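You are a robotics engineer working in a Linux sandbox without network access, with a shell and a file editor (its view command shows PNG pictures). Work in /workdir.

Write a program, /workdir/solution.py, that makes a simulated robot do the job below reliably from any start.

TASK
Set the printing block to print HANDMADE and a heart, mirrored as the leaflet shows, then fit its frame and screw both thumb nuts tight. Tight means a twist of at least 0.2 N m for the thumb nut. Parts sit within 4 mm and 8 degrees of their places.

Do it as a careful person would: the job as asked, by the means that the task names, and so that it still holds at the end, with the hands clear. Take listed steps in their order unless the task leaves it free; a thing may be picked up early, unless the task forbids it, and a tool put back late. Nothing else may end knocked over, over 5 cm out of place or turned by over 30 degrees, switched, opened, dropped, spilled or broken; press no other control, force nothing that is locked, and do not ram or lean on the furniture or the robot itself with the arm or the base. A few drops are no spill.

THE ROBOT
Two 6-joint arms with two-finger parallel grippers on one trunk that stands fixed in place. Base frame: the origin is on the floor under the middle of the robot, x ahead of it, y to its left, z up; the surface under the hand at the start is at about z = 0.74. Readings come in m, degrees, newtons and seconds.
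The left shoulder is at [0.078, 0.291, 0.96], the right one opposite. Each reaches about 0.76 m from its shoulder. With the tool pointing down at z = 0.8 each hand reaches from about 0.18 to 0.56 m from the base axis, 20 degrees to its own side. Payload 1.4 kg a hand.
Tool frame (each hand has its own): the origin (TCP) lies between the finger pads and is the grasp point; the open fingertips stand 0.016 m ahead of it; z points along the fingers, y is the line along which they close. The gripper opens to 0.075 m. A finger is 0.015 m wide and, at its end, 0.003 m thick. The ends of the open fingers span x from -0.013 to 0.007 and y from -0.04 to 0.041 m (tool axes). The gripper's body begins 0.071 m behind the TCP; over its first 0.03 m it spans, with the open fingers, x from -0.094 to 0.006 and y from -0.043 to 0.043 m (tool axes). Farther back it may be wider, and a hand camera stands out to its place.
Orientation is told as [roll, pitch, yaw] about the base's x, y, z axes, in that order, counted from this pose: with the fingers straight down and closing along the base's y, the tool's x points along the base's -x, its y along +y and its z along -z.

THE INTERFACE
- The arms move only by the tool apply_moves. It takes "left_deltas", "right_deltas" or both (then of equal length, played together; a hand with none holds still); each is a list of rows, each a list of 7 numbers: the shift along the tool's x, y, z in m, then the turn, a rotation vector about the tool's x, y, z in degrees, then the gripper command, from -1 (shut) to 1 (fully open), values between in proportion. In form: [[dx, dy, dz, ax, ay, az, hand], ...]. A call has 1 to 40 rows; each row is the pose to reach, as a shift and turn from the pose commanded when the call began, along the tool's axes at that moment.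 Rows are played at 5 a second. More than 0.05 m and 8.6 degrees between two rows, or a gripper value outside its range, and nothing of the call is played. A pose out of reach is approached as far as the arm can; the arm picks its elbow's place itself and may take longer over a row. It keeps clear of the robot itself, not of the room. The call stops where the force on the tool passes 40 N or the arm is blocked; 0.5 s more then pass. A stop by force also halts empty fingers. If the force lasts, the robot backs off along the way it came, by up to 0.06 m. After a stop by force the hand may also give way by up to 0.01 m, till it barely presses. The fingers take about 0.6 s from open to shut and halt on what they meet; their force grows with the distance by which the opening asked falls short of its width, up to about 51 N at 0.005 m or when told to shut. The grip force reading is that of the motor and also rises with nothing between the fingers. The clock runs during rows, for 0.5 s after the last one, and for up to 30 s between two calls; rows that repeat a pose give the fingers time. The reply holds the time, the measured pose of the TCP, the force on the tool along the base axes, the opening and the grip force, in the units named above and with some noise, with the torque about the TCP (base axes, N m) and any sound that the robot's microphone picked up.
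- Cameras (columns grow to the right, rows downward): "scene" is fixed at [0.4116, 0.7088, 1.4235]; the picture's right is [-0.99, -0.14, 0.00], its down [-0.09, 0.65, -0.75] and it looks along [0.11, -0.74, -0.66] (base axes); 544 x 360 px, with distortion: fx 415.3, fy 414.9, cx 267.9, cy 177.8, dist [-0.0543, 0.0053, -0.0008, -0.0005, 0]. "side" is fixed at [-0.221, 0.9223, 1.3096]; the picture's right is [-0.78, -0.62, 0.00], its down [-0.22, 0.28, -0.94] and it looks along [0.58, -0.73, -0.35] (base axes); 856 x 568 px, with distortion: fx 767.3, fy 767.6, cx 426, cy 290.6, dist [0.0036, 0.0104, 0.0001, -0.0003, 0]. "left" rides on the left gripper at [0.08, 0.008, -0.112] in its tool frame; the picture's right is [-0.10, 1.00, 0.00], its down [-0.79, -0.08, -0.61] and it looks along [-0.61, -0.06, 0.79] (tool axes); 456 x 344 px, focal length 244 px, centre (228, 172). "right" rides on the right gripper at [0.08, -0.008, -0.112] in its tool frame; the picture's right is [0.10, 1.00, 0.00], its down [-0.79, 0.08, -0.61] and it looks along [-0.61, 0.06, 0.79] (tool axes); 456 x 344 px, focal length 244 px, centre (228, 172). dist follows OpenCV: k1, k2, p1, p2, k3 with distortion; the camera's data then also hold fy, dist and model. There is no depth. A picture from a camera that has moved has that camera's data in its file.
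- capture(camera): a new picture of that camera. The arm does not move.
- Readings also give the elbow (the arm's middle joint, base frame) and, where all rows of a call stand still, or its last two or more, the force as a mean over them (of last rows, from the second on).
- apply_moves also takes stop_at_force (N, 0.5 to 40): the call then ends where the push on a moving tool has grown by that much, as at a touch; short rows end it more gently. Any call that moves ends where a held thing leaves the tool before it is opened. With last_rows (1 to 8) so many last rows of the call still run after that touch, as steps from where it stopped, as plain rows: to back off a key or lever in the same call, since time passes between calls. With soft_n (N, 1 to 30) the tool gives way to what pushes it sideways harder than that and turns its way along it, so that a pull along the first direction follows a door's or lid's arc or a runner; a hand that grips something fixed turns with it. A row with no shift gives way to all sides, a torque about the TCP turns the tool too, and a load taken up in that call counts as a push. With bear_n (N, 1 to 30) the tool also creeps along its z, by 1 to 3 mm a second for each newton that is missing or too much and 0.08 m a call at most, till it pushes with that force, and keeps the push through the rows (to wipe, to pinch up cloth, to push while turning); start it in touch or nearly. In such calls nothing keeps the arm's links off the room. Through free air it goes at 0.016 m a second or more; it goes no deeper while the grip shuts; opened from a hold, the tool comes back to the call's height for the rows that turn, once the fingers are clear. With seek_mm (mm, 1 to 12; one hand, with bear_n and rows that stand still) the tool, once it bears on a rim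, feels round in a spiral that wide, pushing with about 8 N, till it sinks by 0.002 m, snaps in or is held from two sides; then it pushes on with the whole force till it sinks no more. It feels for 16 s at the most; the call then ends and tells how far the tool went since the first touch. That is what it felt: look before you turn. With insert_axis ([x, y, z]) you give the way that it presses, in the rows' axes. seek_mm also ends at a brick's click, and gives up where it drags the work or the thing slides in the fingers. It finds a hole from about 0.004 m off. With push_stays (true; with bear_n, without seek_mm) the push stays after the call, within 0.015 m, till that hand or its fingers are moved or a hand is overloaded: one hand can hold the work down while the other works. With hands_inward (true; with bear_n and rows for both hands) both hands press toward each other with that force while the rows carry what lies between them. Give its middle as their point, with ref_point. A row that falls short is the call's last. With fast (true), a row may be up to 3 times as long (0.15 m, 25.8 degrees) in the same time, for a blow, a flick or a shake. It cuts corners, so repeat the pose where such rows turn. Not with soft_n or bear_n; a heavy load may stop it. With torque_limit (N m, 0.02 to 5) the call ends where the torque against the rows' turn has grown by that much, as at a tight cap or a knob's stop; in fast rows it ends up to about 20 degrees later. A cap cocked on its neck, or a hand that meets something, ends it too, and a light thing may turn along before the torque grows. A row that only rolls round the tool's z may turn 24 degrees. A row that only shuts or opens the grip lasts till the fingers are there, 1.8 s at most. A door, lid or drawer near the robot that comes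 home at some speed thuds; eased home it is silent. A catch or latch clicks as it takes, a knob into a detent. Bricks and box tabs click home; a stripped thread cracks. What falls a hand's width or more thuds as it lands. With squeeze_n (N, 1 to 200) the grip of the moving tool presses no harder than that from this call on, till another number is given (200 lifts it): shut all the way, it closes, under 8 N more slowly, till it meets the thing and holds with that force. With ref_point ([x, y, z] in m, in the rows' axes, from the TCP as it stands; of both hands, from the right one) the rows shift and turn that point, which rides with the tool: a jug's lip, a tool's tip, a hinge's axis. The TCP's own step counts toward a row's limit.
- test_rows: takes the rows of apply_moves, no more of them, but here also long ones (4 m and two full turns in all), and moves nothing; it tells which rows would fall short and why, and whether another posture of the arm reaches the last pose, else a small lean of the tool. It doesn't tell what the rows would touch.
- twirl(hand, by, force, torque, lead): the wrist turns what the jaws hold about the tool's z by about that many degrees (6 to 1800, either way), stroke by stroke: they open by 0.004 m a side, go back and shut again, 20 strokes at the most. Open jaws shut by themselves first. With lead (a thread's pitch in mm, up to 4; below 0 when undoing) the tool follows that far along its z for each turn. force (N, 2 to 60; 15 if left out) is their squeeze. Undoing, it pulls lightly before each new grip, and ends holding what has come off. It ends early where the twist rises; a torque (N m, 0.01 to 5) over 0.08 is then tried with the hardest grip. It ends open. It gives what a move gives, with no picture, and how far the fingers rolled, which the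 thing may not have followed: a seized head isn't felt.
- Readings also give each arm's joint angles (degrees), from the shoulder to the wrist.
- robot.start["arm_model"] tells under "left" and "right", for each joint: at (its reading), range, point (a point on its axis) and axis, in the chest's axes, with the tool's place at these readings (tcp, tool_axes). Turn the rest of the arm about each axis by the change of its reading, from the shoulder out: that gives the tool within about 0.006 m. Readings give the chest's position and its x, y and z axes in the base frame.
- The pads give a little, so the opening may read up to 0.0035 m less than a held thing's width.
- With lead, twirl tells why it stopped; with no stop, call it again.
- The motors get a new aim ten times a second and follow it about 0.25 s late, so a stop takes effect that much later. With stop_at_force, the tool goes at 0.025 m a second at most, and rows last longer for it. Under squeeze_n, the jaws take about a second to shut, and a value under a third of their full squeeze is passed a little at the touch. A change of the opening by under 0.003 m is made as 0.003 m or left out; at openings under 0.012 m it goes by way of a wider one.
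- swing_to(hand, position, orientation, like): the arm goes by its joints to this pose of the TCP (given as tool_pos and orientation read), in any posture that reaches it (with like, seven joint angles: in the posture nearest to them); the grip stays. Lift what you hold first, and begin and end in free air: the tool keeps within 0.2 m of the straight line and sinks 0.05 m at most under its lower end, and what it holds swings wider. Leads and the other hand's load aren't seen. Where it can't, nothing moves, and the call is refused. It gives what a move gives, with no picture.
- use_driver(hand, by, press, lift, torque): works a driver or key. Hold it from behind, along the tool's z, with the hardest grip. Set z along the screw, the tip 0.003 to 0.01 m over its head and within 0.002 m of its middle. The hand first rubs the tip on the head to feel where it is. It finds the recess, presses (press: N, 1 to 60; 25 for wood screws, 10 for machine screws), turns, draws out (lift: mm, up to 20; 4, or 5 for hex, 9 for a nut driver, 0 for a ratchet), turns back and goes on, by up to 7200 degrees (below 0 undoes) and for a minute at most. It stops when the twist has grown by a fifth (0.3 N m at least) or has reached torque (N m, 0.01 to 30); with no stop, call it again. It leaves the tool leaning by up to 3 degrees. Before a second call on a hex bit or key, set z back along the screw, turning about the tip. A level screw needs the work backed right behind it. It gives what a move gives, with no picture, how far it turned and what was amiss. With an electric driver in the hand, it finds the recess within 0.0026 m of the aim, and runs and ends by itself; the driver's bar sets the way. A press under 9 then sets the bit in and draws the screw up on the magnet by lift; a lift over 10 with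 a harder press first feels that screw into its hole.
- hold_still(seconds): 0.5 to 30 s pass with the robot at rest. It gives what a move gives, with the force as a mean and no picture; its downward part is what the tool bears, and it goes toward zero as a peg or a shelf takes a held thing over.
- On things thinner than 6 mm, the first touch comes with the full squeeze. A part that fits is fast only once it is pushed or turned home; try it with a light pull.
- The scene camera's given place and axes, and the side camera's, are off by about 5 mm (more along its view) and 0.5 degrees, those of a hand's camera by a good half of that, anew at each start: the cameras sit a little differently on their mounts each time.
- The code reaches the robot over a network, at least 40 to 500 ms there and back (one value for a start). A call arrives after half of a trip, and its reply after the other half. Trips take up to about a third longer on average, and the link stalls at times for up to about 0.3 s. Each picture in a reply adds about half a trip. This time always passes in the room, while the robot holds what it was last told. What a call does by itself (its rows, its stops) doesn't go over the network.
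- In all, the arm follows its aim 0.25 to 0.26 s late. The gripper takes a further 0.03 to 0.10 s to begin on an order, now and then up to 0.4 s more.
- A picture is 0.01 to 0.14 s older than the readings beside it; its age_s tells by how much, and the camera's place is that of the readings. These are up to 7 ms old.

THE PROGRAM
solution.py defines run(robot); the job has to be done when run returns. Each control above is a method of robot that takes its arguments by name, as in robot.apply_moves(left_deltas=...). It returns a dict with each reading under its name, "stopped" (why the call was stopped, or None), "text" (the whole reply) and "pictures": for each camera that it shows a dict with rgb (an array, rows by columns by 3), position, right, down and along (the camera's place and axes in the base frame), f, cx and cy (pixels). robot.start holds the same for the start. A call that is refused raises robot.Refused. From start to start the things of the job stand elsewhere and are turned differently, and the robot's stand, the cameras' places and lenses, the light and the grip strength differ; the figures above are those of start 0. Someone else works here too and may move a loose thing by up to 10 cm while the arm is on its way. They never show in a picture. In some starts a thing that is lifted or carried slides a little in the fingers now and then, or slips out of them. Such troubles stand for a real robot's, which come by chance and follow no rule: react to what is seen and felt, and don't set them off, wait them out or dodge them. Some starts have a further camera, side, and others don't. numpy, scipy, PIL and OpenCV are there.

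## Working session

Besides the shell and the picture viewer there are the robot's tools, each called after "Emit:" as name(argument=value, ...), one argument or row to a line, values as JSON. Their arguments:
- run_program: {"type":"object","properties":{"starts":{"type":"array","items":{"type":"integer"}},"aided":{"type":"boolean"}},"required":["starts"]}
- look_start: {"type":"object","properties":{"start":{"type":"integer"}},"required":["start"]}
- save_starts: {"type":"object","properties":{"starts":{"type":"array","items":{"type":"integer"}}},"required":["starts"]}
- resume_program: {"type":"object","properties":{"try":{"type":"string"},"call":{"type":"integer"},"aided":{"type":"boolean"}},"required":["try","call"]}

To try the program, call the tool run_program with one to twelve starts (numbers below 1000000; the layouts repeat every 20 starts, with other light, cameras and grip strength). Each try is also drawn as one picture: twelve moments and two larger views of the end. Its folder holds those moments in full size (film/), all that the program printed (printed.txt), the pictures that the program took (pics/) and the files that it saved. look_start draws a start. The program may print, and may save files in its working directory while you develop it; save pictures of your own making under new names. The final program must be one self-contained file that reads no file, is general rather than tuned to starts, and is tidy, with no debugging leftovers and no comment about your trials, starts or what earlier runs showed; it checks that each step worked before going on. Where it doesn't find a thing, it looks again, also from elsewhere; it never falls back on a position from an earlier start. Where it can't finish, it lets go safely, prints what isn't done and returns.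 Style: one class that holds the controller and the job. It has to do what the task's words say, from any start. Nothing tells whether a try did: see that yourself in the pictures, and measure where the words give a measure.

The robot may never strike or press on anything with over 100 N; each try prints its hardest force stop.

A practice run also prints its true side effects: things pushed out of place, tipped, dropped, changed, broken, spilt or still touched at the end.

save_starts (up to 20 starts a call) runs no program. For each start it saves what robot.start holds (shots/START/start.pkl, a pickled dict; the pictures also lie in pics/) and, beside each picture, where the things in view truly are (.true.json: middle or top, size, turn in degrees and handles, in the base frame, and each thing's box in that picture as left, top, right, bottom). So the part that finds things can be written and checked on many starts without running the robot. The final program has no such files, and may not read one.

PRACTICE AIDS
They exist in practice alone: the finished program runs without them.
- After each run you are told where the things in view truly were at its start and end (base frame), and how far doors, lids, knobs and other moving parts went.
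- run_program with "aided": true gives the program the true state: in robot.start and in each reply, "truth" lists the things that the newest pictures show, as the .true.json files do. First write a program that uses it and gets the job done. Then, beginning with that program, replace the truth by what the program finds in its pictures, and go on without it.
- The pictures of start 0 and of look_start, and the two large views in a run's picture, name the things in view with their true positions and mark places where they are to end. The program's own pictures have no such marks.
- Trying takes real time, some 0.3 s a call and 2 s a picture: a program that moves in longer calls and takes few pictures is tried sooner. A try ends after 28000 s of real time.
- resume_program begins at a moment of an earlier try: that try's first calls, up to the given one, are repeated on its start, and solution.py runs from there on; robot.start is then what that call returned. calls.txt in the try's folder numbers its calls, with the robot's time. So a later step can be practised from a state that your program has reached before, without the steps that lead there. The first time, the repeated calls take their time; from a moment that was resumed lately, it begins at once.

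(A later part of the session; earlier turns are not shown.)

```bash
cd /workdir && cat src/p3_search.py src/p4_arms.py
```

```text
class Search:
    # ------------------------------------------------------------------ finding things by their colours

    def colour_scores(self, view, bodies):
        """For each pixel and material, how well they agree (-1 to 1); 0 where a hand is in the way."""
        if view.scores is None:
            looks = self.features(cv2.GaussianBlur(view.rgb, (0, 0), 0.7))
            material = self.render(view, [b for b in bodies if b.kind in ("board", "hand")], 4)[2]
            sample = looks[2::4, 2::4][material == BOARD]
            if len(sample) > 200:
                view.carrier.green = np.median(sample[sample[:, 1] <= np.median(sample[:, 1])], axis=0)
            looks -= view.carrier.green
            distance = np.stack([np.sum(np.square((looks - look) / LOOK_WIDTHS), -1) for look in LOOKS.astype(np.float32)], -1)
            scores = np.exp(-0.25 * (distance - distance.min(-1, keepdims=True)))
            view.scores = np.stack([scores[..., [k] + ALSO_SHOWS.get(k, [])].max(-1) for k in range(len(LOOKS))], -1) * 2 - 1
            view.free = cv2.resize((material != FINGER).astype(np.uint8), tuple(view.size), interpolation=cv2.INTER_NEAREST)
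            view.scores *= view.free[..., None]
        return view.scores

    def render(self, view, bodies, step):
        """The model's picture at every so many pixels."""
        columns, rows = (np.arange(step // 2, size, step, dtype=float) for size in view.size)
        return self.cast(view, bodies, grid(columns, rows).reshape(len(rows), len(columns), 2))

    def align_roughly(self, view, bodies, span):
        """Turns the camera by up to this angle so that the model's colours cover the picture's."""
        width, height = view.size
        pixels = grid(np.arange(-40.0, width + 40, 5), np.arange(-40.0, height, 5))
        material = self.cast(view, [b for b in bodies if b.kind != "hand" and not self.rides_on(b, view.carrier)], pixels)[2]
        scores = self.colour_scores(view, bodies)
        scores = ((scores - scores[view.free > 0].mean(0)) * view.free[..., None]).astype(np.float32)
        rays, best, step = self.rays(view, pixels), np.zeros(3), span / 3
        steps = grid(*[np.arange(-3, 4)] * 3)
        for blur in (4, 2, 1):
            soft = np.pad(cv2.GaussianBlur(scores, (0, 0), blur), ((1, 1), (1, 1), (0, 0)))
            tries = best + steps * step
            spots = self.project(view, rays @ Rotation.from_rotvec(tries).as_matrix()).round().astype(int) + 1
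            total = soft[spots[..., 1].clip(0, height + 1), spots[..., 0].clip(0, width + 1), material].sum(1)
            best, step = tries[np.argmax(total)], step / 3
        view.carrier.pose = view.carrier.pose @ view.mount @ turn(*best) @ inverse(view.mount)

    def ground_point(self, view, pixel, height):
        """Where the ray through this pixel meets the level plane at this height."""
        camera = view.carrier.pose @ view.mount
        ray = self.rays(view, np.asarray(pixel, float)) @ camera[:3, :3].T
        return camera[:3, 3] + ray * ((height - camera[2, 3]) / np.minimum(ray[..., 2:], -1e-3))

    def coverage(self, view, bodies, body):
        """How well the colours agree where the model shows this body (-1 to 1), and what share of it shows."""
        outline = self.project(view, apply(self.in_camera(view, body), body.shape.corners))
        low, high = outline.min(0), outline.max(0)
        pixels = grid(*np.linspace(low, high, 30).T)
        pixels = pixels[self.cast(view, [body], pixels)[0] == 0]
        inside = pixels[np.all((pixels >= 0) & (pixels <= view.size - 1), axis=1)]
        index, _, material, _ = self.cast(view, [body] + [b for b in bodies if b is not body], inside)
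        columns, rows = inside[index == 0].round().astype(int).T
        if not len(rows):
            return 0.0, 0.0
        return self.colour_scores(view, bodies)[rows, columns, material[index == 0]].mean(), len(rows) / len(pixels)

    def stray_blobs(self, view, bodies, kind):
        """Pixel middles of the patches in this kind's colour that no known body accounts for, largest first."""
        material, shape = MAIN_MATERIAL[kind], SHAPES[kind]
        mask = self.colour_scores(view, bodies)[..., material] > 0.8
        shown = self.render(view, bodies, 2)[2]
        known = np.isin(shown, (BOARD, CRADLE, TABLE) if kind != "frame" else (BOARD, CRADLE), invert=True)
        mask &= cv2.resize(cv2.dilate(known.astype(np.uint8), np.ones((3, 3))), tuple(view.size), interpolation=cv2.INTER_NEAREST) == 0
        count, _, stats, middles = cv2.connectedComponentsWithStats(cv2.morphologyEx(mask.astype(np.uint8), cv2.MORPH_CLOSE, np.ones((3, 3))))
        points = self.ground_point(view, middles, shape.middle[2])
        area = stats[:, 4] * (apply(inverse(view.carrier.pose @ view.mount), points)[:, 2] / view.f / shape.radius) ** 2
        on_board = apply(inverse(self.board.pose), points)
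        keep = (np.abs(on_board[:, 1]) < 0.45) & (on_board[:, 0] > -0.28) & (on_board[:, 0] < 0.16) & (area > 0.08) & (stats[:, 4] > 8)
        return [middles[k] for k in np.argsort(-area) if k and keep[k]]

    def match(self, view, bodies, kind, poses, reach):
        """Slides each pose over the picture by up to reach pixels. Returns the best pose and its merit (up to 1)."""
        trial = self.make_body(kind, poses[0])
        middle = apply(self.in_camera(view, trial), trial.shape.middle)
        radius = view.f * trial.shape.radius * np.linalg.norm(middle) / middle[2] ** 2
        step = max(1.0, radius / 40)
        half, slide = int(radius / step) + 4, int(np.ceil(reach / step))
        centre, line = self.project(view, middle), np.arange(-half - slide, half + slide + 1) * step
        window = (centre + grid(line, line).reshape(len(line), len(line), 2)).astype(np.float32)
        scores = self.colour_scores(view, bodies)
        materials = {part.material for part in trial.shape.parts}
        patches = {k: cv2.remap(np.ascontiguousarray(scores[..., k], np.float32), window, None, cv2.INTER_LINEAR) for k in materials}
        index, _, material, depth = self.cast(view, [b for b in bodies if b.kind not in ("board", "cradle")], window)
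        rim = np.where(index < 0, -np.maximum(patches[MAIN_MATERIAL[kind]], 0), 0).astype(np.float32)
        for patch in patches.values():
            patch[index >= 0] = np.where(depth < middle[2], 0, -0.3)[index >= 0]
        best = (-np.inf, poses[0], None, 1)
        for trial.pose in poses:
            index, _, material, _ = self.cast(view, [trial], window[slide:-slide, slide:-slide])
            inside = (index == 0).astype(np.float32)
            total = cv2.matchTemplate(rim, cv2.dilate(inside, np.ones((7, 7))) - inside, cv2.TM_CCORR)
            for k in materials:
                total += cv2.matchTemplate(patches[k], (material == k).astype(np.float32), cv2.TM_CCORR)
            _, peak, _, spot = cv2.minMaxLoc(total)
            if peak > best[0]:
                best = (peak, trial.pose, (np.array(spot) - slide) * step, inside.sum())
        peak, pose, slid, area = best
        height = apply(pose, trial.shape.middle)[2]
        return shift(*(self.ground_point(view, centre + slid, height) - self.ground_point(view, centre, height))) @ pose, peak / max(area, 1)

    @staticmethod
    def resting_pose(kind, rest, yaw, point, height):
        """The pose of a thing that lies that way up, with its middle over this point."""
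        shape, pose = SHAPES[kind], turn(0, 0, yaw) @ rest
        pose[:2, 3] = point[:2] - apply(pose, shape.middle)[:2]
        pose[2, 3] = height - apply(pose, shape.corners)[:, 2].min()
        return pose

    def locate(self, view, bodies, kind, pixel, rests=(np.eye(4),), heights=None):
        """The pose in which a thing of this kind best explains the patch at this pixel, and its merit."""
        shape, found = SHAPES[kind], []
        under = [b for b in bodies if b.kind == "holder" and self.cast(view, [b], pixel[None])[0][0] == 0]
        heights = heights or ((0.0, CRADLE_TOP, HOLDER_TOP) if kind == "frame" else (0.0, HOLDER_TOP) if under else (0.0,))
        for rest, height in product(rests, heights):
            lift = apply(self.resting_pose(kind, rest, 0, np.zeros(2), height), shape.middle)[2]
            point = self.ground_point(view, pixel, lift)
            reach = 0.6 * shape.radius * view.f / np.linalg.norm(point - (view.carrier.pose @ view.mount)[:3, 3])
            step = 20 * DEG if shape.radius < 0.05 else 6 * DEG
            circle_of_turns = np.pi if abs(rest[2, 2]) > 0.9 else 2 * np.pi
            yaws = np.arange(0, circle_of_turns, step) - np.pi / 2 if kind != "nut" or abs(rest[2, 2]) < 0.9 else [0.0]
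            for _ in range(2):
                pose, merit = self.match(view, bodies, kind, [self.resting_pose(kind, rest, yaw, point, height) for yaw in yaws], reach)
                point, reach, step = apply(pose, shape.middle), reach / 3, step / 4
                yaws = yaw_of(pose @ inverse(rest)) + step * np.arange(-2, 3)
            found.append((merit, pose))
        merit, pose = max(found, key=lambda pair: pair[0])
        return pose, merit

    def read_letter(self, view, bodies, block):
        """The letter on a block, whether the block is the other way round than its pose says, and how sure that is."""
        pose = self.in_camera(view, block)
        eye = inverse(pose)[:3, 3] - [0, 0, 35 * MM]
        right, up = grid((np.arange(34) - 16.5) / 2, (18.5 - np.arange(38)) / 2).T
        pixels = self.project(view, apply(pose, np.c_[up, -right, np.full(len(up), 35.0)] * MM)).reshape(38, 34, 2)
        probes = pixels[4:-4:7, 4:-4:6]
        if (eye[2] < 0.45 * np.linalg.norm(eye) or view.f * eye[2] / (eye @ eye) < 0.55 / MM or pixels.min() < 0 or np.any(pixels > view.size - 1)
                or np.any(self.cast(view, [block] + [b for b in bodies if b is not block], probes)[0] != 0)):
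            return None, False, 0.0
        ink = -cv2.remap(view.rgb[..., 1].copy(), pixels.astype(np.float32), None, cv2.INTER_CUBIC)
        merits = sorted(((cv2.matchTemplate(ink[::way, ::way].copy(), glyph_image(letter), cv2.TM_CCOEFF_NORMED).max(), letter, way < 0)
                         for letter in GLYPHS for way in ((1,) if letter in SAME_UPSIDE_DOWN else (1, -1))), reverse=True)
        return merits[0][1], merits[0][2], (merits[0][0] - merits[1][0]) * (merits[0][0] > 0.55)

class Arms:
    # ------------------------------------------------------------------ the arms and their errors

    @staticmethod
    def world_pose(axes, position):
        pose = shift(*(np.asarray(position) - [0, 0, BOARD_HEIGHT]))
        pose[:3, :3] = Rotation.from_matrix(axes).as_matrix()
        return pose

    def camera_pose(self, picture):
        return self.world_pose(np.c_[picture["right"], picture["down"], picture["along"]], picture["position"])

    def tool_pose(self, reply, name):
        axes = Rotation.from_euler("xyz", reply[name + "_orientation"], degrees=True).as_matrix()
        return self.world_pose(axes @ DOWN[:3, :3], reply[name + "_tool_pos"])

    def make_arm(self, name):
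        """The arm as a chain of six joints, whose angles are counted from the stretched, upright pose."""
        start = self.robot.start
        model = start["arm_model"][name]
        used = np.any(model["axis"], axis=1)
        chest = np.asarray(start["chest position"])
        points, axes = np.array(model["point"])[used] + chest - [0, 0, BOARD_HEIGHT], np.array(model["axis"])[used]
        tool = self.world_pose(np.array(model["tool_axes"]).T, np.array(model["tcp"]) + chest)
        wrist = points[5] + axes[5] * ((points[4] - points[5]) @ axes[5])
        radial = np.cross(axes[1], [0, 0, 1])
        radial *= np.sign(radial @ (wrist - points[0]))
        across = np.cross([0, 0, 1], radial)
        signs = np.sign(np.sum(axes * [[0, 0, 1], across, across, across, radial, -tool[:3, 2]], axis=1))
        axes = axes * signs[:, None]
        flat = (points - points[0]) @ (1j * radial + [0, 0, 1])
        drop = ((wrist - points[0]) @ (1j * radial + [0, 0, 1]) - flat[3]) / np.exp(1j * np.arctan2(-axes[4, 2], axes[4] @ radial))
        arm = Record(name=name, side=1 if name == "left" else -1, held=None, calibrated=False, parked=False)
        arm.links = np.array([points[0], [flat[1].imag, 0, flat[1].real], [0, 0, abs(flat[2] - flat[1])],
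                              [0, 0, abs(flat[3] - flat[2])], [drop.imag, 0, drop.real], [0, 0, 0]])
        arm.flange = DOWN @ shift(*-apply(inverse(tool), wrist))
        ranges = (np.array(model["range"])[used] - np.array(model["at"])[used, None]) * DEG * signs[:, None]
        arm.limits = np.sort(ranges, axis=1) + self.solve(arm, tool)[:, None]
        arm.limits[2, 0] = max(arm.limits[2, 0], LEAST_BEND)
        read = self.tool_pose(start, name)
        arm.mount = inverse(read) @ self.camera_pose(start["pictures"][name])
        arm.errors, arm.error_covariance = np.zeros(len(ERROR_SPREADS)), np.diag(ERROR_SPREADS ** 2)
        arm.joints = arm.aim = arm.command = arm.seen_at = self.solve(arm, read)
        arm.drag, arm.opening, arm.grip = np.zeros(6), start[name + "_opening"], FULL_OPENING
        arm.park = hand_pose((280, 400 * arm.side, 160), 0, 0)
        arm.hand = self.make_body("hand", read, shape=hand_shape(round(arm.opening / MM)))
        return arm

    @staticmethod
    def forward(arm, joints):
        """The tool's pose for these joint angles, and each joint's axis and place."""
        pose, axes, points = np.broadcast_to(np.eye(4), joints.shape[:-1] + (4, 4)), [], []
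        for link, axis, angle in zip(arm.links, (2, 1, 1, 1, 0, 2), np.moveaxis(joints, -1, 0)):
            step, a, b = np.array(np.broadcast_to(shift(*link), pose.shape)), (axis + 1) % 3, (axis + 2) % 3
            step[..., a, a] = step[..., b, b] = np.cos(angle)
            step[..., a, b], step[..., b, a] = -np.sin(angle), np.sin(angle)
            pose = pose @ step
            axes.append(pose[..., :3, axis])
            points.append(pose[..., :3, 3])
        return pose @ arm.flange, np.stack(axes, -2), np.stack(points, -2)

    @staticmethod
    def solve(arm, poses):
        """The joint angles for these tool poses; the elbow's bend comes out negative beyond the arm's reach."""
        poses = poses @ inverse(arm.flange)
        wrist, up, ahead = poses[..., :3, 3] - arm.links[0], poses[..., :3, 2], poses[..., :3, 0]
        azimuth = np.arctan2(wrist[..., 1], wrist[..., 0])
        cos, sin = np.cos(azimuth), np.sin(azimuth)
        pitch = np.arctan2(up[..., 0] * cos + up[..., 1] * sin, up[..., 2])
        tilt = np.arcsin(np.clip(up[..., 0] * sin - up[..., 1] * cos, -1, 1))
        hinge = np.stack([cos * np.cos(pitch), sin * np.cos(pitch), -np.sin(pitch)], -1)
        roll = np.arctan2(np.sum(np.cross(hinge, ahead) * up, -1), np.sum(hinge * ahead, -1))
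        flat = arm.links @ [1j, 0, 1]
        span = wrist[..., 2] + 1j * np.hypot(wrist[..., 0], wrist[..., 1]) - flat[1] - flat[4] * np.exp(1j * pitch)
        upper, fore = flat[2].real, flat[3].real
        cosine = (np.abs(span) ** 2 - upper ** 2 - fore ** 2) / (2 * upper * fore)
        bend = np.arccos(np.clip(cosine, -1, 1)) - np.maximum(cosine - 1, 0)
        shoulder = np.angle(span / (upper + fore * np.exp(1j * bend)))
        return np.stack([azimuth, shoulder, bend, pitch - shoulder - bend, tilt, roll], -1)

    @staticmethod
    def room(arm, joints):
        """How far these joint angles stay from the nearest limit."""
        return np.minimum(joints - arm.limits[:, 0], arm.limits[:, 1] - joints).min(-1)

    def joint_errors(self, arm, joints):
        """By how much the joints truly differ from their readings, and the weight's torque that bends them."""
        pose, axes, points = self.forward(arm, joints)
        levers = (pose @ HAND_WEIGHT_AT)[..., None, :3] - points
        torques = np.sum(axes * np.cross(levers, [0, 0, -10.0]), -1)
        return arm.errors[OFFSETS] + arm.errors[FLEX] * torques, torques

    def end_errors(self, arm, joints):
        """The error at the arm's base, and at its tool; what was last seen of the latter fades with the distance."""
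        nearness = np.exp(-np.linalg.norm((joints - arm.seen_at) / FADING, axis=-1).min())
        return moved(np.eye(4), arm.errors[BASE]), moved(np.eye(4), arm.errors[MOUNT] + nearness * arm.errors[PLAY]), nearness

    def true_pose(self, arm, joints):
        base, tool, _ = self.end_errors(arm, joints)
        return base @ self.forward(arm, joints + self.joint_errors(arm, joints)[0])[0] @ tool

    def joints_for(self, arm, poses):
        """The joint readings at which the tool truly has these poses."""
        joints = arm.aim
        for _ in range(2):
            base, tool, _ = self.end_errors(arm, joints)
            joints = self.solve(arm, inverse(base) @ poses @ inverse(tool))
            joints = joints - self.joint_errors(arm, joints)[0]
        return joints

    def predict_hand(self, arm):
        """Sets the hand's pose and covariance from the readings. Returns how the pose shifts with the errors."""
        keep = np.ones(len(arm.errors))
        keep[PLAY] = self.end_errors(arm, arm.joints)[2]
        arm.errors, arm.seen_at = arm.errors * keep, arm.joints
        keep[PLAY] *= 0.8
        arm.error_covariance = arm.error_covariance * np.outer(keep, keep) + np.diag((1 - keep ** 2 + 1e-4) * ERROR_SPREADS ** 2)
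        pose = arm.hand.pose = self.true_pose(arm, arm.joints)
        offsets, torques = self.joint_errors(arm, arm.joints)
        _, axes, points = self.forward(arm, arm.joints + offsets)
        by_joint = np.c_[np.cross(axes, pose[:3, 3] - points), axes].T
        by_base, by_tool = np.eye(6), block_diag(pose[:3, :3], pose[:3, :3])
        by_base[:3, 3:] = np.cross(np.eye(3), pose[:3, 3]).T
        slopes = np.c_[by_joint, by_joint * torques, by_base, by_tool, by_tool]
        arm.hand.covariance = slopes @ arm.error_covariance @ slopes.T
        return slopes

    @staticmethod
    def learn_errors(arm, slopes, step, before, after):
        """Updates the arm's errors from the step by which a picture moved the hand's pose."""
        gain = arm.error_covariance @ slopes.T @ np.linalg.inv(before)
        arm.errors = arm.errors + gain @ step
        arm.error_covariance = arm.error_covariance - gain @ (before - after) @ gain.T

    # ------------------------------------------------------------------ moving

    def take_readings(self, reply):
        self.reply = reply
        for arm in self.arms:
            arm.joints = self.solve(arm, self.tool_pose(reply, arm.name)) - BACKLASH * arm.drag
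            arm.opening = reply[arm.name + "_opening"]
            arm.hand.pose, arm.hand.shape = self.true_pose(arm, arm.joints), hand_shape(max(0, round(arm.opening / MM)))

    def send(self, arm, steps, **options):
        """One call of rows. Raises Trouble if it is cut short or the held part is gone."""
        rows = [[*map(float, step[:3]), *map(float, step[3:] / DEG), float(2 * arm.grip / FULL_OPENING - 1)] for step in steps]
        self.take_readings(self.robot.apply_moves(**{arm.name + "_deltas": rows}, **options))
        if self.reply["stopped"]:
            arm.command = arm.aim = arm.joints
        if arm.held and arm.opening < arm.held.width - 5 * MM:
            self.lose(self.detach(arm))
            raise Trouble(f"the {arm.name} hand lost its part")
        if self.reply["stopped"]:
            raise Trouble(f"the {arm.name} arm stopped: {self.reply['stopped']}")

    def play(self, arm, path, free=True):
        """Plays a list of joint angles, leading each joint by its friction and backlash.
        In free air, the miss at the end corrects later moves."""
        path = list(path) + [path[-1]]
        for first in range(0, len(path), 40):
            origin, commands = self.forward(arm, arm.command)[0], []
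            for joints in path[first:first + 40]:
                arm.drag = np.clip(arm.drag + (joints - arm.aim) / (0.05 * DEG), -1, 1)
                arm.aim, arm.command = joints, joints + (FRICTION + BACKLASH) * arm.drag
                commands.append(arm.command)
            self.send(arm, [step_to(np.eye(4), inverse(origin) @ pose) for pose in self.forward(arm, np.array(commands))[0]])
        if free:
            arm.command = arm.command + 0.5 * (arm.joints - arm.aim)

    def glide(self, arm, *goals, pace=20 * MM, free=True):
        """Moves straight through these true poses."""
        path, start = [], self.true_pose(arm, arm.aim)
        for goal in goals:
            step = step_to(start, goal)
            count = int(1.5 * max(np.linalg.norm(step[:3]) / pace, np.linalg.norm(step[3:]) / (250 * DEG * pace))) + 1
            path += [self.joints_for(arm, moved(start, share * step)) for share in eased(count)]
            start = goal
        if self.room(arm, np.array(path)).min() < -4 * DEG:
            raise Trouble("a pose is out of reach")
        self.play(arm, path, free)

    def settle(self, arm, goal, tolerance=1.3 * MM):
        """Glides to a pose in free air, and again while the readings say that it was missed."""
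        for _ in range(4):
            self.glide(arm, goal, pace=12 * MM)
            if np.linalg.norm(step_to(arm.hand.pose, goal)[:3]) < tolerance:
                return

    def rise(self, arm, height):
        """Lifts the hand straight up, or by the shoulder where that is out of reach."""
        goal = raised(self.true_pose(arm, arm.aim), height)
        if self.room(arm, self.joints_for(arm, goal)) > DEG:
            return self.glide(arm, goal, pace=12 * MM)
        return self.play(arm, [arm.aim - [0, share * height / 0.5, 0, 0, 0, 0] for share in eased(int(height / (8 * MM)) + 2)])

    def set_opening(self, arm, opening, squeeze=200):
        arm.grip = min(opening, FULL_OPENING)
        self.send(arm, np.zeros((2, 6)), squeeze_n=squeeze)
```

```bash
cd /workdir && cat src/p5_look.py src/p6_plan.py
```

```text
class Look:
    # ------------------------------------------------------------------ looking

    def scene(self):
        return [body for body in self.bodies if not any(link.lost for link in self.chain(body))] + [arm.hand for arm in self.arms]

    def of_kind(self, kind, lost=False):
        return [body for body in self.bodies if body.kind == kind and body.lost == lost]

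    def in_view(self, view, body):
        local = apply(self.in_camera(view, body), body.shape.corners)
        pixels = self.project(view, local[local[:, 2] > 0.02])
        return len(pixels) > 0 and np.all(pixels.max(0) > 0) and np.all(pixels.min(0) < view.size)

    def capture(self, name):
        return self.robot.capture(camera=name)["pictures"][name]

    def look(self, arm, search=False):
        """Takes a picture with this hand's camera and brings the hand, its errors and all things in view up to date."""
        picture = self.capture(arm.name)
        slopes = self.predict_hand(arm)
        view = self.make_view(picture, arm.hand, arm.mount)
        if not arm.calibrated and arm.opening > FULL_OPENING - MM:
            self.calibrate_mount(arm, view)
        predicted, before = arm.hand.pose, arm.hand.covariance
        if self.register(view):
            self.learn_errors(arm, slopes, step_to(predicted, arm.hand.pose), before, arm.hand.covariance)
            self.check_bodies(view)
            for kind in RESTS:
                if self.of_kind(kind, lost=True) or search and kind in ("block", "nut"):
                    self.add_strays(view, kind)
            self.read_letters(view)
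        return view

    def calibrate_mount(self, arm, view):
        """Finds where the camera truly sits, from the outline of the open fingers."""
        fingers = self.make_body("fingers", np.eye(4), spread(3, 3, 3, 0, 0, 0), arm.hand, hand_shape(round(FULL_OPENING / MM), True))
        edges, _ = self.fit(view, [fingers], [fingers], (10, 6, 4, 3, 2))
        if edges.good.sum() > 0.4 * len(fingers.shape.pieces):
            arm.mount = view.mount = inverse(fingers.pose) @ arm.mount
            arm.calibrated = True

    def register(self, view):
        """Fits the camera and the things in view, with a wide search if the narrow one fails. Returns whether it worked."""
        bodies = [body for body in self.scene() if body.kind == "hand" or self.in_view(view, body)]
        free = [view.carrier] + [body for body in bodies if body.kind != "hand" and body.covariance is not None]
        saved = [(body.pose, body.covariance) for body in free]
        sway = np.sqrt(np.diag(view.carrier.covariance))
        doubt = view.f * (sway[3:].max() + sway[:3].max() / np.linalg.norm(self.in_camera(view, self.board)[:3, 3]))
        for wide in (False, True) if doubt < 5 else (True,):
            for body, (pose, covariance) in zip(free, saved):
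                body.pose, body.covariance = pose, covariance + self.unrest(body) * (25 if wide else 1)
            if wide and view.carrier.kind == "hand":
                self.align_roughly(view, bodies, 8 * DEG if doubt > 5 else 3 * DEG)
            view.edges, covariances = self.fit(view, bodies, free, (12, 8, 5, 3, 2) if wide else (5, 3, 2))
            around = np.array([not self.rides_on(body, view.carrier) for body in bodies])[view.edges.owner]
            view.fitted = view.edges.good[around].sum() >= max(15, (0.4 if wide else 0.6) * around.sum())
            if view.fitted:
                break
        for body, (pose, covariance), new in zip(free, saved, covariances):
            body.pose, body.covariance = (body.pose, new) if view.fitted else (pose, covariance)
        for body in self.bodies:
            mine = np.array([other is body for other in bodies])[view.edges.owner]
            body.shown, body.agreement = mine.sum() * view.fitted, view.edges.good[mine].sum() / max(1, mine.sum())
        return view.fitted

    @staticmethod
    def unrest(body):
        """How much a thing may shift unnoticed between two pictures."""
        if body.kind in ("hand", "camera"):
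            return spread(0.2, 0.2, 0.2, 0.05, 0.05, 0.05)
        if body.parent is not None and body.parent.kind == "hand":
            return spread(0.15, 0.05, 0.15, 0.2, 0.4, 0.1)
        return spread(0.2, 0.2, 0, 0, 0, 0.1 if body.shape.radius > 0.05 else 0.5 * (body.kind == "block"))

    def fit_alone(self, view, body, covariance, radii):
        """Fits one body while the camera and all others stay."""
        body.covariance = covariance
        edges, (body.covariance,) = self.fit(view, [body] + [b for b in self.scene() if b is not body], [body], radii)
        mine = edges.owner == 0
        body.shown, body.agreement = mine.sum(), edges.good[mine].sum() / max(1, mine.sum())

    def check_bodies(self, view):
        """Follows the things that have shifted a little, and marks those that should show but don't."""
        for body in self.scene():
            if body.kind in RESTS and body.shown >= 4 and body.agreement < 0.6:
                before = dict(vars(body))
                self.fit_alone(view, body, body.covariance + 400 * self.unrest(body), (12, 8, 5, 3, 2))
                if body.agreement < max(0.55, before["agreement"] + 0.15) or body.shown < 0.6 * before["shown"]:
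                    vars(body).update(before)
                if body.agreement < 0.5:
                    merit, share = self.coverage(view, self.scene(), body)
                    if merit < 0 and share > 0.3 and not any(arm.held is body for arm in self.arms):
                        self.lose(body)

    def lose(self, body):
        """Keeps a thing in the map only as a hint of where to search."""
        body.lost = True

    def look_from_afar(self, picture=None):
        view = self.make_view(picture or self.capture("scene"), self.scene_camera, np.eye(4))
        self.register(view)
        return view

    def find_board(self, picture):
        """Starts the map with the board, the holder and the frame as the fixed camera shows them."""
        self.scene_camera = self.make_body("camera", self.camera_pose(picture), spread(2, 2, 2, 0.2, 0.2, 0.2))
        view = self.make_view(picture, self.scene_camera, np.eye(4))
        self.board, self.bodies = self.make_body("board", shift(0.5, 0, 0)), []
        self.colour_scores(view, [self.board] + self.scene())
        for kind in ("board", "holder", "frame"):
            found = [self.locate(view, self.scene(), kind, pixel, heights=(CRADLE_TOP if kind == "frame" else 0.0,))
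                     for pixel in self.stray_blobs(view, self.scene(), kind)[:3]]
            pose, merit = max(found, key=lambda pair: pair[1], default=(None, 0.0))
            if merit < 0.35:
                raise Trouble(f"the {kind} is not in sight")
            pose = pose @ turn(0, 0, np.pi * (pose[0, 0] < 0))
            self.bodies.append(self.make_body(kind, pose, spread(20, 40, 0, 0, 0, 3) if kind == "board" else spread(5, 5, 0, 0, 0, 2)))
            self.board = self.bodies[0]
        _, self.holder, self.frame = self.bodies
        self.look_from_afar(picture)
        self.bodies.append(self.make_body("cradle", shift(0, 0, -CRADLE_TOP) @ self.frame.pose))

    def add_strays(self, view, kind):
        """Enters the things of this kind that the picture shows and the map lacks."""
        for pixel in self.stray_blobs(view, self.scene(), kind)[:12]:
            lost = self.of_kind(kind, lost=True)
            if self.cast(view, self.of_kind(kind), pixel[None])[0][0] >= 0 or not lost and kind in ("holder", "frame"):
                continue
            pose, merit = self.locate(view, self.scene(), kind, pixel, RESTS[kind] if lost else UPRIGHT)
            if merit < 0.25:
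                continue
            body = self.make_body(kind, pose)
            self.fit_alone(view, body, spread(3, 3, 0, 0, 0, 10 * (kind != "nut")), (4, 3, 2))
            merit, share = self.coverage(view, self.scene(), body)
            if merit > 0.3 and share > (0.8 if kind in ("block", "nut") else 0.4) and body.agreement > 0.4:
                body.covariance = body.covariance + 25 * self.unrest(body)
                if lost:
                    old = min(lost, key=lambda other: np.linalg.norm(self.place_of(other)[:3, 3] - body.pose[:3, 3]))
                    vars(old).update(vars(body), letter=old.letter)
                else:
                    self.bodies.append(body)

    def read_letters(self, view):
        for block in self.of_kind("block"):
            if block.shown and block.agreement > 0.4 and block.parent is None:
                letter, upside_down, sureness = self.read_letter(view, self.scene(), block)
                if sureness > max(0.08, block.sureness):
                    block.letter, block.sureness = letter, sureness
                    if upside_down or letter in SAME_UPSIDE_DOWN and block.pose[0, 0] < -0.1:
                        block.pose = block.pose @ turn(0, 0, np.pi)

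class Plan:
    # ------------------------------------------------------------------ planning

    def gaps(self, poses, points, ignored=None, floor=0.0):
        """How near these points come, in each of these poses, to the board and to the things that lie about."""
        world = points @ poses[:, :3, :3].swapaxes(1, 2) + poses[:, None, :3, 3]
        gaps = world[..., 2].min(1) - floor
        rows = np.nonzero(world[..., 2] < 0.09)[0]
        world = world[world[..., 2] < 0.09]
        for body in self.scene():
            if body is not ignored and body is not self.board and all(link.kind != "hand" for link in self.chain(body)):
                local = apply(inverse(self.place_of(body)), world)
                near = np.linalg.norm(local - body.shape.middle, axis=1) < body.shape.radius + 0.03
                for part in body.shape.parts if near.any() else ():
                    np.minimum.at(gaps, rows[near], (local[near] @ part.planes[:, :3].T + part.planes[:, 3]).max(1))
        return gaps

    def route(self, arm, goal, height):
        """Joint angles from here to there, with the shoulder holding the tool at this height or more on the way."""
        path = np.vstack([[arm.aim] * 5, np.linspace(arm.aim, goal, 30), [goal] * 5])
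        first, last = self.true_pose(arm, path)[[0, -1], 2, 3]
        wanted = np.interp(np.arange(40), [0, 5, 34, 39], [first, max(first, height), max(last, height), last])
        for _ in range(3):
            tool = self.true_pose(arm, path)[:, :3, 3]
            path[:, 1] += (tool[:, 2] - wanted) / np.linalg.norm(tool[:, :2] - arm.links[0, :2], axis=1)
        return path

    def travel(self, arm, pose):
        """Goes to a pose in free air, over whatever is in the way, once the other arm is parked."""
        for other in self.arms:
            if other is not arm:
                self.park(other)
        self.cross(arm, pose)

    def cross(self, arm, pose):
        goal = self.joints_for(arm, pose)
        if self.room(arm, goal) < -3 * DEG:
            raise Trouble("a pose is out of reach")
        points = skin(hand_shape(round(max(arm.grip, arm.opening) / MM)))
        if arm.held:
            points = np.vstack([points, apply(arm.held.pose, skin(arm.held.shape))])
        for height in np.arange(40, 170, 12) * MM:
            path = self.route(arm, goal, height)
            poses = self.true_pose(arm, path)
            gaps = self.gaps(poses, points)
            if gaps[5:35].min() > 12 * MM:
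                break
        steps = np.array([step_to(*pair) for pair in zip(poses, poses[1:])])
        rows = np.r_[0, np.cumsum(np.maximum(np.linalg.norm(steps[:, :3], axis=1) / (28 * MM), np.linalg.norm(steps[:, 3:], axis=1) / (6 * DEG)) + 1e-6)]
        times = eased(int(1.5 * rows[-1]) + 1) * rows[-1]
        arm.parked = False
        self.play(arm, np.column_stack([np.interp(times, rows, angles) for angles in path.T]))

    def park(self, arm):
        if not arm.parked:
            self.cross(arm, arm.park)
            arm.parked = True

    def strain(self, arm, poses, lift=0.04):
        """What it costs this arm to work at these tool poses and above them; infinite out of reach."""
        room = np.minimum(*(self.room(arm, self.joints_for(arm, raised(poses, height))) for height in (0, lift)))
        return np.where(room > 4 * DEG, 1.5 * np.exp(-room / (8 * DEG)), np.inf)

    def spots(self, body):
        """Free places on the board where a part can be set down and gripped anew."""
        places = [self.board.pose @ shift(x * MM, y * MM) for x, y in product((-128, -100, 21), range(-160, 161, 20))]
        yaws = (0, 180) if body.kind == "frame" else (0, 90, 180, 270)
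        poses = np.array([place @ turn(0, 0, yaw * DEG) for place in places for yaw in yaws])
        return list(poses[self.gaps(poses, skin(body.shape), body, -1.0) > 12 * MM])

    def plan(self, body, goals, headroom=0.0):
        """The first move of the cheapest way to bring a part to one of these poses:
        the arm, the grip, and the spot at which to set it down, or None if that move ends at the goal."""
        grips = GRIPS[body.kind]
        for spots in ([], self.spots(body)):
            states = np.array([self.place_of(body)] + spots + [raised(goal, headroom) for goal in goals])
            final = np.arange(len(states)) > len(spots)
            tools = states[:, None] @ np.array([grip.pose for grip in grips])
            slant = np.arccos(np.clip(-tools[..., 2, :3] @ WEDGE, -1, 1))
            usable = (slant < 70 * DEG) & ~(final[:, None] & np.isinf([grip.fitting for grip in grips]))
            costs = np.full((len(states), 2, len(grips)), np.inf)
            for number, arm in enumerate(self.arms):
                costs[:, number][usable] = self.strain(arm, tools[usable])
            costs += (0.5 * slant ** 2 + [grip.cost / 2 for grip in grips] + np.where(final[:, None], [grip.fitting for grip in grips], 0))[:, None]
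            costs += np.linalg.norm(states[:, :3, 3] - states[0, :3, 3], axis=1)[:, None, None] * ~final[:, None, None]
            costs, checked = costs.reshape(len(states), -1), set()
            while moves := self.cheapest_moves(costs, final, 3 if spots else 1):
                fresh = {(state, action) for start, action, end in moves for state in (start, end)} - checked
                if not fresh:
                    _, action, end = moves[0]
                    return self.arms[action // len(grips)], grips[action % len(grips)], None if final[end] else states[end]
                for state, action in fresh:
                    grip = grips[action % len(grips)]
                    points = np.vstack([skin(hand_shape(round((grip.width + 2 * room) / MM))) for room in (0, FINGER_ROOM)])
                    gap = self.gaps(tools[state, action % len(grips)][None], points, body)[0]
                    costs[state, action] += np.inf if gap < 0.3 * MM else 0.4 * np.exp(-gap / (2 * MM))
                checked |= fresh
        raise Trouble(f"the {body.kind} can't be gripped where it lies")

    @staticmethod
    def cheapest_moves(costs, final, most):
        """The cheapest chain of moves from state 0 to a final one, given what each action costs in each state."""
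        values = [np.where(final, 0.0, np.inf)]
        for _ in range(most):
            values.append(np.where(final, 0.0, (1.5 + costs + (costs + values[-1][:, None]).min(0)).min(1)))
        moves, state = [], 0
        while np.isfinite(values.pop()[state]) and not final[state]:
            onward = costs + values[-1][:, None]
            action = np.argmin(costs[state] + onward.min(0))
            moves.append((state, action, np.argmin(onward[:, action])))
            state = moves[-1][2]
        return moves
```

```bash
cd /workdir && cat src/p7_hand.py src/p8_job.py xd.py an.py build.py
```

```text
class Handling:
    # ------------------------------------------------------------------ taking and setting down

    def reparent(self, body, parent, covariance):
        body.pose, body.parent, body.covariance = inverse(self.place_of(parent)) @ self.place_of(body), parent, covariance

    def detach(self, arm):
        body, arm.held = arm.held, None
        self.reparent(body, None, spread(2, 2, 2, 3, 3, 3))
        return body

    def release(self, arm, rest, parent=None):
        """Opens the fingers round a part that then lies in this pose on its parent, and draws the hand up."""
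        body = self.detach(arm)
        body.pose, body.parent, body.covariance = rest, parent, spread(1.5, 1.5, 0, 0, 0, 3 * (body.kind != "nut"))
        self.set_opening(arm, body.width + 2 * FINGER_ROOM)
        self.rise(arm, HOVER)

    def sight(self, arm, body, search=False):
        """Looks, and makes sure that the picture shows this thing where the map has it."""
        for _ in range(2):
            view = self.look(arm, search)
            if view.fitted and not body.lost and body.shown >= 4 and body.agreement >= 0.4:
                return
        raise Trouble(f"the {body.kind} is not seen where it should be")

    def pick(self, arm, body, grip):
        arm.grip, planned = min(grip.width + 2 * FINGER_ROOM, FULL_OPENING), self.place_of(body)
        self.travel(arm, raised(planned @ grip.pose, HOVER))
        self.sight(arm, body, search=True)
        change = step_to(planned, self.place_of(body))
        if np.linalg.norm(change[:3]) > 10 * MM or np.linalg.norm(change[3:]) > 15 * DEG:
            raise Trouble(f"the {body.kind} lies otherwise than planned")
        self.settle(arm, self.place_of(body) @ grip.pose)
        before = arm.hand.pose
        self.set_opening(arm, 0, SQUEEZE[body.kind])
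        if not -4.5 * MM < arm.opening - grip.width < 2 * MM:
            raise Trouble(f"the fingers did not close on the {body.kind}")
        arm.held, body.width = body, arm.opening
        held = inverse(moved(before, 0.7 * step_to(before, arm.hand.pose))) @ self.place_of(body)
        body.pose, body.parent = shift(0, -apply(held, body.shape.middle)[1]) @ held, arm.hand
        body.covariance = spread(1, 0.7, 1, 1, 1.5, 1)
        self.rise(arm, HOVER)

    def put_down(self, arm, spot):
        body = arm.held
        self.travel(arm, raised(spot, 20 * MM) @ inverse(body.pose))
        self.sight(arm, body, search=True)
        if self.gaps(spot[None], skin(body.shape), body, -1.0)[0] < 3 * MM:
            raise Trouble("something is in the way")
        self.glide(arm, raised(spot, -0.7 * MM) @ inverse(body.pose), pace=8 * MM, free=False)
        self.release(arm, spot)

    def fetch(self, body, goals, headroom=0.0):
        """Takes up a part. Returns the arm if it can carry it to a goal; else sets it down for a better grip."""
        arm, grip, spot = self.plan(body, goals, headroom)
        self.pick(arm, body, grip)
        if spot is None:
            return arm
        return self.put_down(arm, spot)

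class Job:
    # ------------------------------------------------------------------ the job

    def survey(self):
        """Looks over the whole board, each half with the hand on that side."""
        for arm in self.arms:
            arm.grip = FULL_OPENING
            for x, y, z, lean in (-60, 120, 130, 0), (0, 215, 110, 0), (70, 215, 90, -20):
                self.travel(arm, self.board.pose @ hand_pose((x - 45, y * arm.side, z), 0, lean))
                self.look(arm, search=True)

    def inspect(self, point, distance):
        """Looks at a point from about this far above it, with the arm and posture that suit best."""
        poses = np.array([shift(*point) @ hand_pose((0, 0, 0), heading, lean, 0, (0, 0, distance / MM))
                          for heading, lean in product(range(-90, 91, 30), (10, -5, -20, -35))])
        costs = np.array([self.strain(arm, poses, 0.01) + tilt_of(poses @ DOWN) + 0.1 * (1 + poses[:, 0, 0]) + 0.3 * arm.parked
                          for arm in self.arms])
        number, choice = np.unravel_index(np.argmin(costs), costs.shape)
        if np.isfinite(costs[number, choice]):
            arm = self.arms[number]
            arm.grip = FULL_OPENING
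            self.travel(arm, poses[choice])
            self.look(arm, search=True)

    def seek(self, find, name):
        """Looks from one place after another until find() gives something."""
        for body in list(self.bodies):
            if not find() and (body.lost or body.kind == "block" and not body.sureness):
                self.inspect(self.place_of(body)[:3, 3] * [1, 1, 0], 0.13 if body.lost else 0.085)
        if not find():
            self.survey()
        if not find():
            raise Trouble(f"the {name} is not found")
        return find()

    def block_in(self, number):
        """The block that sits rightly in this place, if any."""
        for block in self.of_kind("block"):
            off = step_to(self.holder.pose @ PLACES[number], self.place_of(block))
            if block.letter == TYPE[number] and np.linalg.norm(off[:3]) < 3.3 * MM and np.linalg.norm(off[3:]) < 6 * DEG:
                return block
        return None

    def loose_block(self, letter):
        seated = [self.block_in(number) for number in range(len(TYPE))]
        blocks = [block for block in self.of_kind("block") if block.letter == letter and block.sureness and block not in seated]
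        return max(blocks, key=lambda block: (block.parent is self.holder, block.pose[1, 3]), default=None)

    def set_block(self, number):
        block = self.seek(lambda: self.loose_block(TYPE[number]), TYPE[number])
        arm = self.fetch(block, [self.holder.pose @ PLACES[number]])
        if arm:
            self.insert(arm, number)

    def insert(self, arm, number):
        """Dips one edge of the foot into the slot, slides it to the wall, and lowers the block along that wall."""
        block, along = arm.held, {0: 1.5, len(TYPE) - 1: -1.6}.get(number, -0.2)

        def tool(x, y, z, pitch=0.0):
            """The tool's pose with the block this far from the slot's mouth (mm), its near edge dipped by pitch (degrees)."""
            mouth = raised(PLACES[number], HOLDER_TOP - SLOT_FLOOR)
            return self.holder.pose @ mouth @ shift(x * MM, (y + along) * MM, z * MM) @ turn(0, -pitch * DEG, 0) @ inverse(block.pose)

        self.travel(arm, tool(2, 5, 38, 10))
        for _ in range(4):
            self.sight(arm, block)
            self.sight_holder(arm)
            if number and finger_margin(inverse(block.pose)) < 0.7 * MM:
                raise Trouble("the fingers would catch the next block")
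            self.settle(arm, tool(2.5, 4.5, 9, 15), 2 * MM)
            self.sight(arm, block)
            self.glide(arm, tool(3, 0, 6, 15), tool(3, 0, -0.3, 15), tool(-4, 0, -1.2, 15), tool(-4, 0, -3.2, 9), tool(-3, 0, -8, 4),
                       pace=4 * MM, free=False)
            if step_to(tool(0, 0, -8, 4), arm.hand.pose)[2] < 3.5 * MM:
                break
            self.glide(arm, tool(0, 1, 10, 4), pace=6 * MM, free=False)
        else:
            raise Trouble("the block did not enter the slot")
        self.glide(arm, tool(0, 0, -12.7), pace=4 * MM, free=False)
        along_slot = (inverse(self.holder.pose) @ self.place_of(block))[1, 3]
        self.release(arm, shift(0, along_slot, SLOT_FLOOR), self.holder)
        self.sight(arm, block)

    def sight_holder(self, arm):
        if self.holder.lost or self.holder.agreement < 0.5:
            raise Trouble("the holder is not seen where it should be")

    def recover(self):
        """Gets each hand free and clear after a step has gone wrong."""
        for arm in self.arms:
            if arm.held:
                self.rise(arm, HOVER)
                spots = [spot for spot in self.spots(arm.held) if np.isfinite(self.strain(arm, (spot @ inverse(arm.held.pose))[None])[0])]
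                self.put_down(arm, min(spots, key=lambda spot: np.linalg.norm(step_to(self.place_of(arm.held), spot) * [1, 1, 1, 0.1, 0.1, 0.1])))
            elif not arm.parked:
                self.set_opening(arm, max(arm.opening + 2 * FINGER_ROOM, 30 * MM))
                self.rise(arm, HOVER)

    def next_step(self):
        for number in range(len(TYPE)):
            if not self.block_in(number):
                return f"set the {TYPE[number]} in place {number + 1}", lambda: self.set_block(number)
        return None

    def run(self):
        self.find_board(self.robot.start["pictures"]["scene"])
        self.survey()
        for _ in range(self.LIMIT):
            step = self.next_step()
            if not step:
                break
            try:
                step[1]()
            except Trouble as trouble:
                print(f"Could not {step[0]} at this attempt: {trouble}.")
                try:
                    self.recover()
                except Trouble:
                    pass
        for arm in self.arms:
            self.park(arm)

    LIMIT = 16

    def __init__(self, robot):
        self.robot, self.bodies = robot, []
        self.arms = [self.make_arm(name) for name in ("left", "right")]


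def run(robot):
    PrintingBlockSetter(robot).run()
# ---- dev wrapper: logs
import pickle, time, traceback, sys
SC=np.array([1e3,1e3,1e3,1/DEG,1/DEG,1/DEG])
class X(PrintingBlockSetter):
    def __init__(s,robot):
        s.f=open('trace.txt','w'); s.lf=open('log.pkl','wb'); s.n=0; s.npic=0; s.truth=None; super().__init__(robot)
    def snap(s):
        R=s.bodies+[a.hand for a in s.arms]+[s.scene_camera]+s.arms
        return [{k:(('ref',R.index(v)) if isinstance(v,Record) else v) for k,v in vars(r).items() if k!='shape'} for r in R]
    def restore(s,state):
        R=[Record() for _ in state]
        for r,d in zip(R,state):
            vars(r).update({k:R[v[1]] if isinstance(v,tuple) and v[:1]==('ref',) else v for k,v in d.items()})
            if 'kind' in d: r.shape=SHAPES.get(r.kind)
        s.bodies,s.scene_camera,s.arms=R[:-5],R[-3],R[-2:]; s.board,s.holder,s.frame=s.bodies[:3]
        for a in s.arms: a.hand.shape=hand_shape(max(0,round(a.opening/MM)))
    def say(s,*a): print(s.n,*a,file=s.f,flush=True)
    def take_readings(s,r):
        s.n+=1; super().take_readings(r)
    def send(s,arm,steps,**o):
        try: super().send(arm,steps,**o)
        finally: s.say('  move',arm.name[0],len(steps),'t%.0f'%s.reply['clock'],'miss',(step_to(s.true_pose(arm,arm.aim),arm.hand.pose)*SC).round(1),'open %.1f'%(arm.opening*1e3),'F',np.round(s.reply[arm.name+'_contact_force']),s.reply['stopped'] or '',[l for l in s.reply['text'].split('\n') if 'sound' in l or 'heard' in l] or '')
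    def capture(s,name):
        r=s.robot.capture(camera=name); s.n+=1; s.npic+=1; s.pic=r['pictures'][name]; s.truth=r.get('truth'); return s.pic
    def look(s,arm,search=False):
        t=time.process_time(); p=s.true_pose(arm,arm.joints); h=arm.held and arm.held.pose; v=super().look(arm,search)
        s.say('look',s.npic,arm.name[0],v.fitted,len(v.edges.good),v.edges.good.mean().round(2),'inn',(step_to(p,arm.hand.pose)*SC).round(1),'%.1fs'%(time.process_time()-t),
              ('held',arm.held.shown,round(arm.held.agreement,2),(step_to(h,arm.held.pose)*SC).round(1)) if arm.held else '',[(b.kind,b.letter,int(b.shown),round(float(b.agreement),2),b.lost) for b in s.bodies if b.lost or b.shown>3 and b.agreement<.6] or '')
        pickle.dump(dict(n=s.n,arm=arm.name,pic=s.pic,truth=s.truth,state=s.snap(),fitted=v.fitted),s.lf); s.lf.flush()
        return v
    def plan(s,body,goals,*a,**k):
        t=time.process_time(); r=super().plan(body,goals,*a,**k); T=s.place_of(body)@r[1].pose
        s.say('PLAN',body.kind,body.letter,r[0].name,'psi %.0f slant %.0f'%(yaw_of(T@DOWN)/DEG,tilt_of(T@DOWN)/DEG),None if r[2] is None else (step_to(np.eye(4),inverse(s.holder.pose)@r[2])*SC).round(),'%.1fs'%(time.process_time()-t)); return r
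    def next_step(s):
        pickle.dump(dict(n=s.n,state=s.snap(),step=True),s.lf); r=super().next_step(); s.say('STEP',r and r[0]); return r
    def recover(s):
        s.say('TROUBLE',sys.exc_info()[1]); super().recover()
def run(robot):
    np.set_printoptions(precision=2,suppress=True,linewidth=250,legacy='1.25')
    s=X(robot)
    try: s.run()
    finally:
        print('calls',s.n,'pics',s.npic,'cpu %.0f'%time.process_time())
        s.say('END',[(b.kind[0],b.letter,*(step_to(np.eye(4),inverse(s.holder.pose)@s.place_of(b))*SC).round(1)) for b in s.bodies])
"""an.py: helpers for reading a try's log"""
import sys,io,builtins
exec(open('/workdir/solution.py').read())
np.set_printoptions(precision=1,suppress=True,linewidth=220,legacy='1.25')
def load(run):
    f=open(f'/workdir/runs/{run}/log.pkl','rb'); out=[]
    while True:
        try: out.append(pickle.load(f))
        except EOFError: return out
def at(e):
    s=object.__new__(X); s.f=sys.stdout; s.n=0; s.restore(e['state']); return s
def view_of(s,e):
    arm=s.arms[e['arm']=='right']; return s.make_view(e['pic'],arm.hand,arm.mount)
def overlay(s,e,sc=3):
    v=view_of(s,e); B=s.scene(); E=s.visible_edges(v,B); s.find_edges(v,E,3)
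    im=cv2.resize(v.rgb.clip(0,255).astype(np.uint8)[...,::-1],None,fx=sc,fy=sc,interpolation=cv2.INTER_CUBIC)
    for m,a,f,r in zip(E.middle,E.along,E.found,E.offset):
        c=(255,0,0) if not f else (0,255,0) if abs(r)<0.8 else (0,0,255)
        cv2.line(im,tuple((((m-a*0.3+0.5)*sc-0.5)*16).round().astype(int)),tuple((((m+a*0.3+0.5)*sc-0.5)*16).round().astype(int)),c,1,cv2.LINE_AA,4)
    return im
def sheet(run,looks,box=(120,70,340,260),sc=3,cols=2,out='/workdir/tmp/o.png',raw=False):
    L=[e for e in load(run) if 'pic' in e]; ims=[]
    for k in looks:
        e=L[k-1]; im=cv2.resize(e['pic']['rgb'][...,::-1],None,fx=sc,fy=sc,interpolation=cv2.INTER_CUBIC) if raw else overlay(at(e),e,sc)
        im=im[box[1]*sc:box[3]*sc,box[0]*sc:box[2]*sc].copy(); cv2.putText(im,str(k),(4,18),0,0.6,(0,255,255),2); ims.append(im)
    while len(ims)%cols: ims.append(ims[0]*0)
    cv2.imwrite(out,np.vstack([np.hstack(ims[i:i+cols]) for i in range(0,len(ims),cols)]))
"""build.py [extra files]: joins src/p*.py into solution.py (one class); extra files are appended as they are."""
import sys,glob,re
out=''; first=True
for f in sorted(glob.glob('/workdir/src/p*.py')):
    s=open(f).read()
    m=re.match(r'class \w+:\n',s)
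    if m:
        s=s[m.end():]
        if first: s='class PrintingBlockSetter:\n    """Holds the map of the kit, the two arms and the job."""\n\n'+s; first=False
    out+=s
for f in sys.argv[1:]: out+='\n\n'+open(f).read()
open('/workdir/solution.py','w').write(out.rstrip()+'\n')
```

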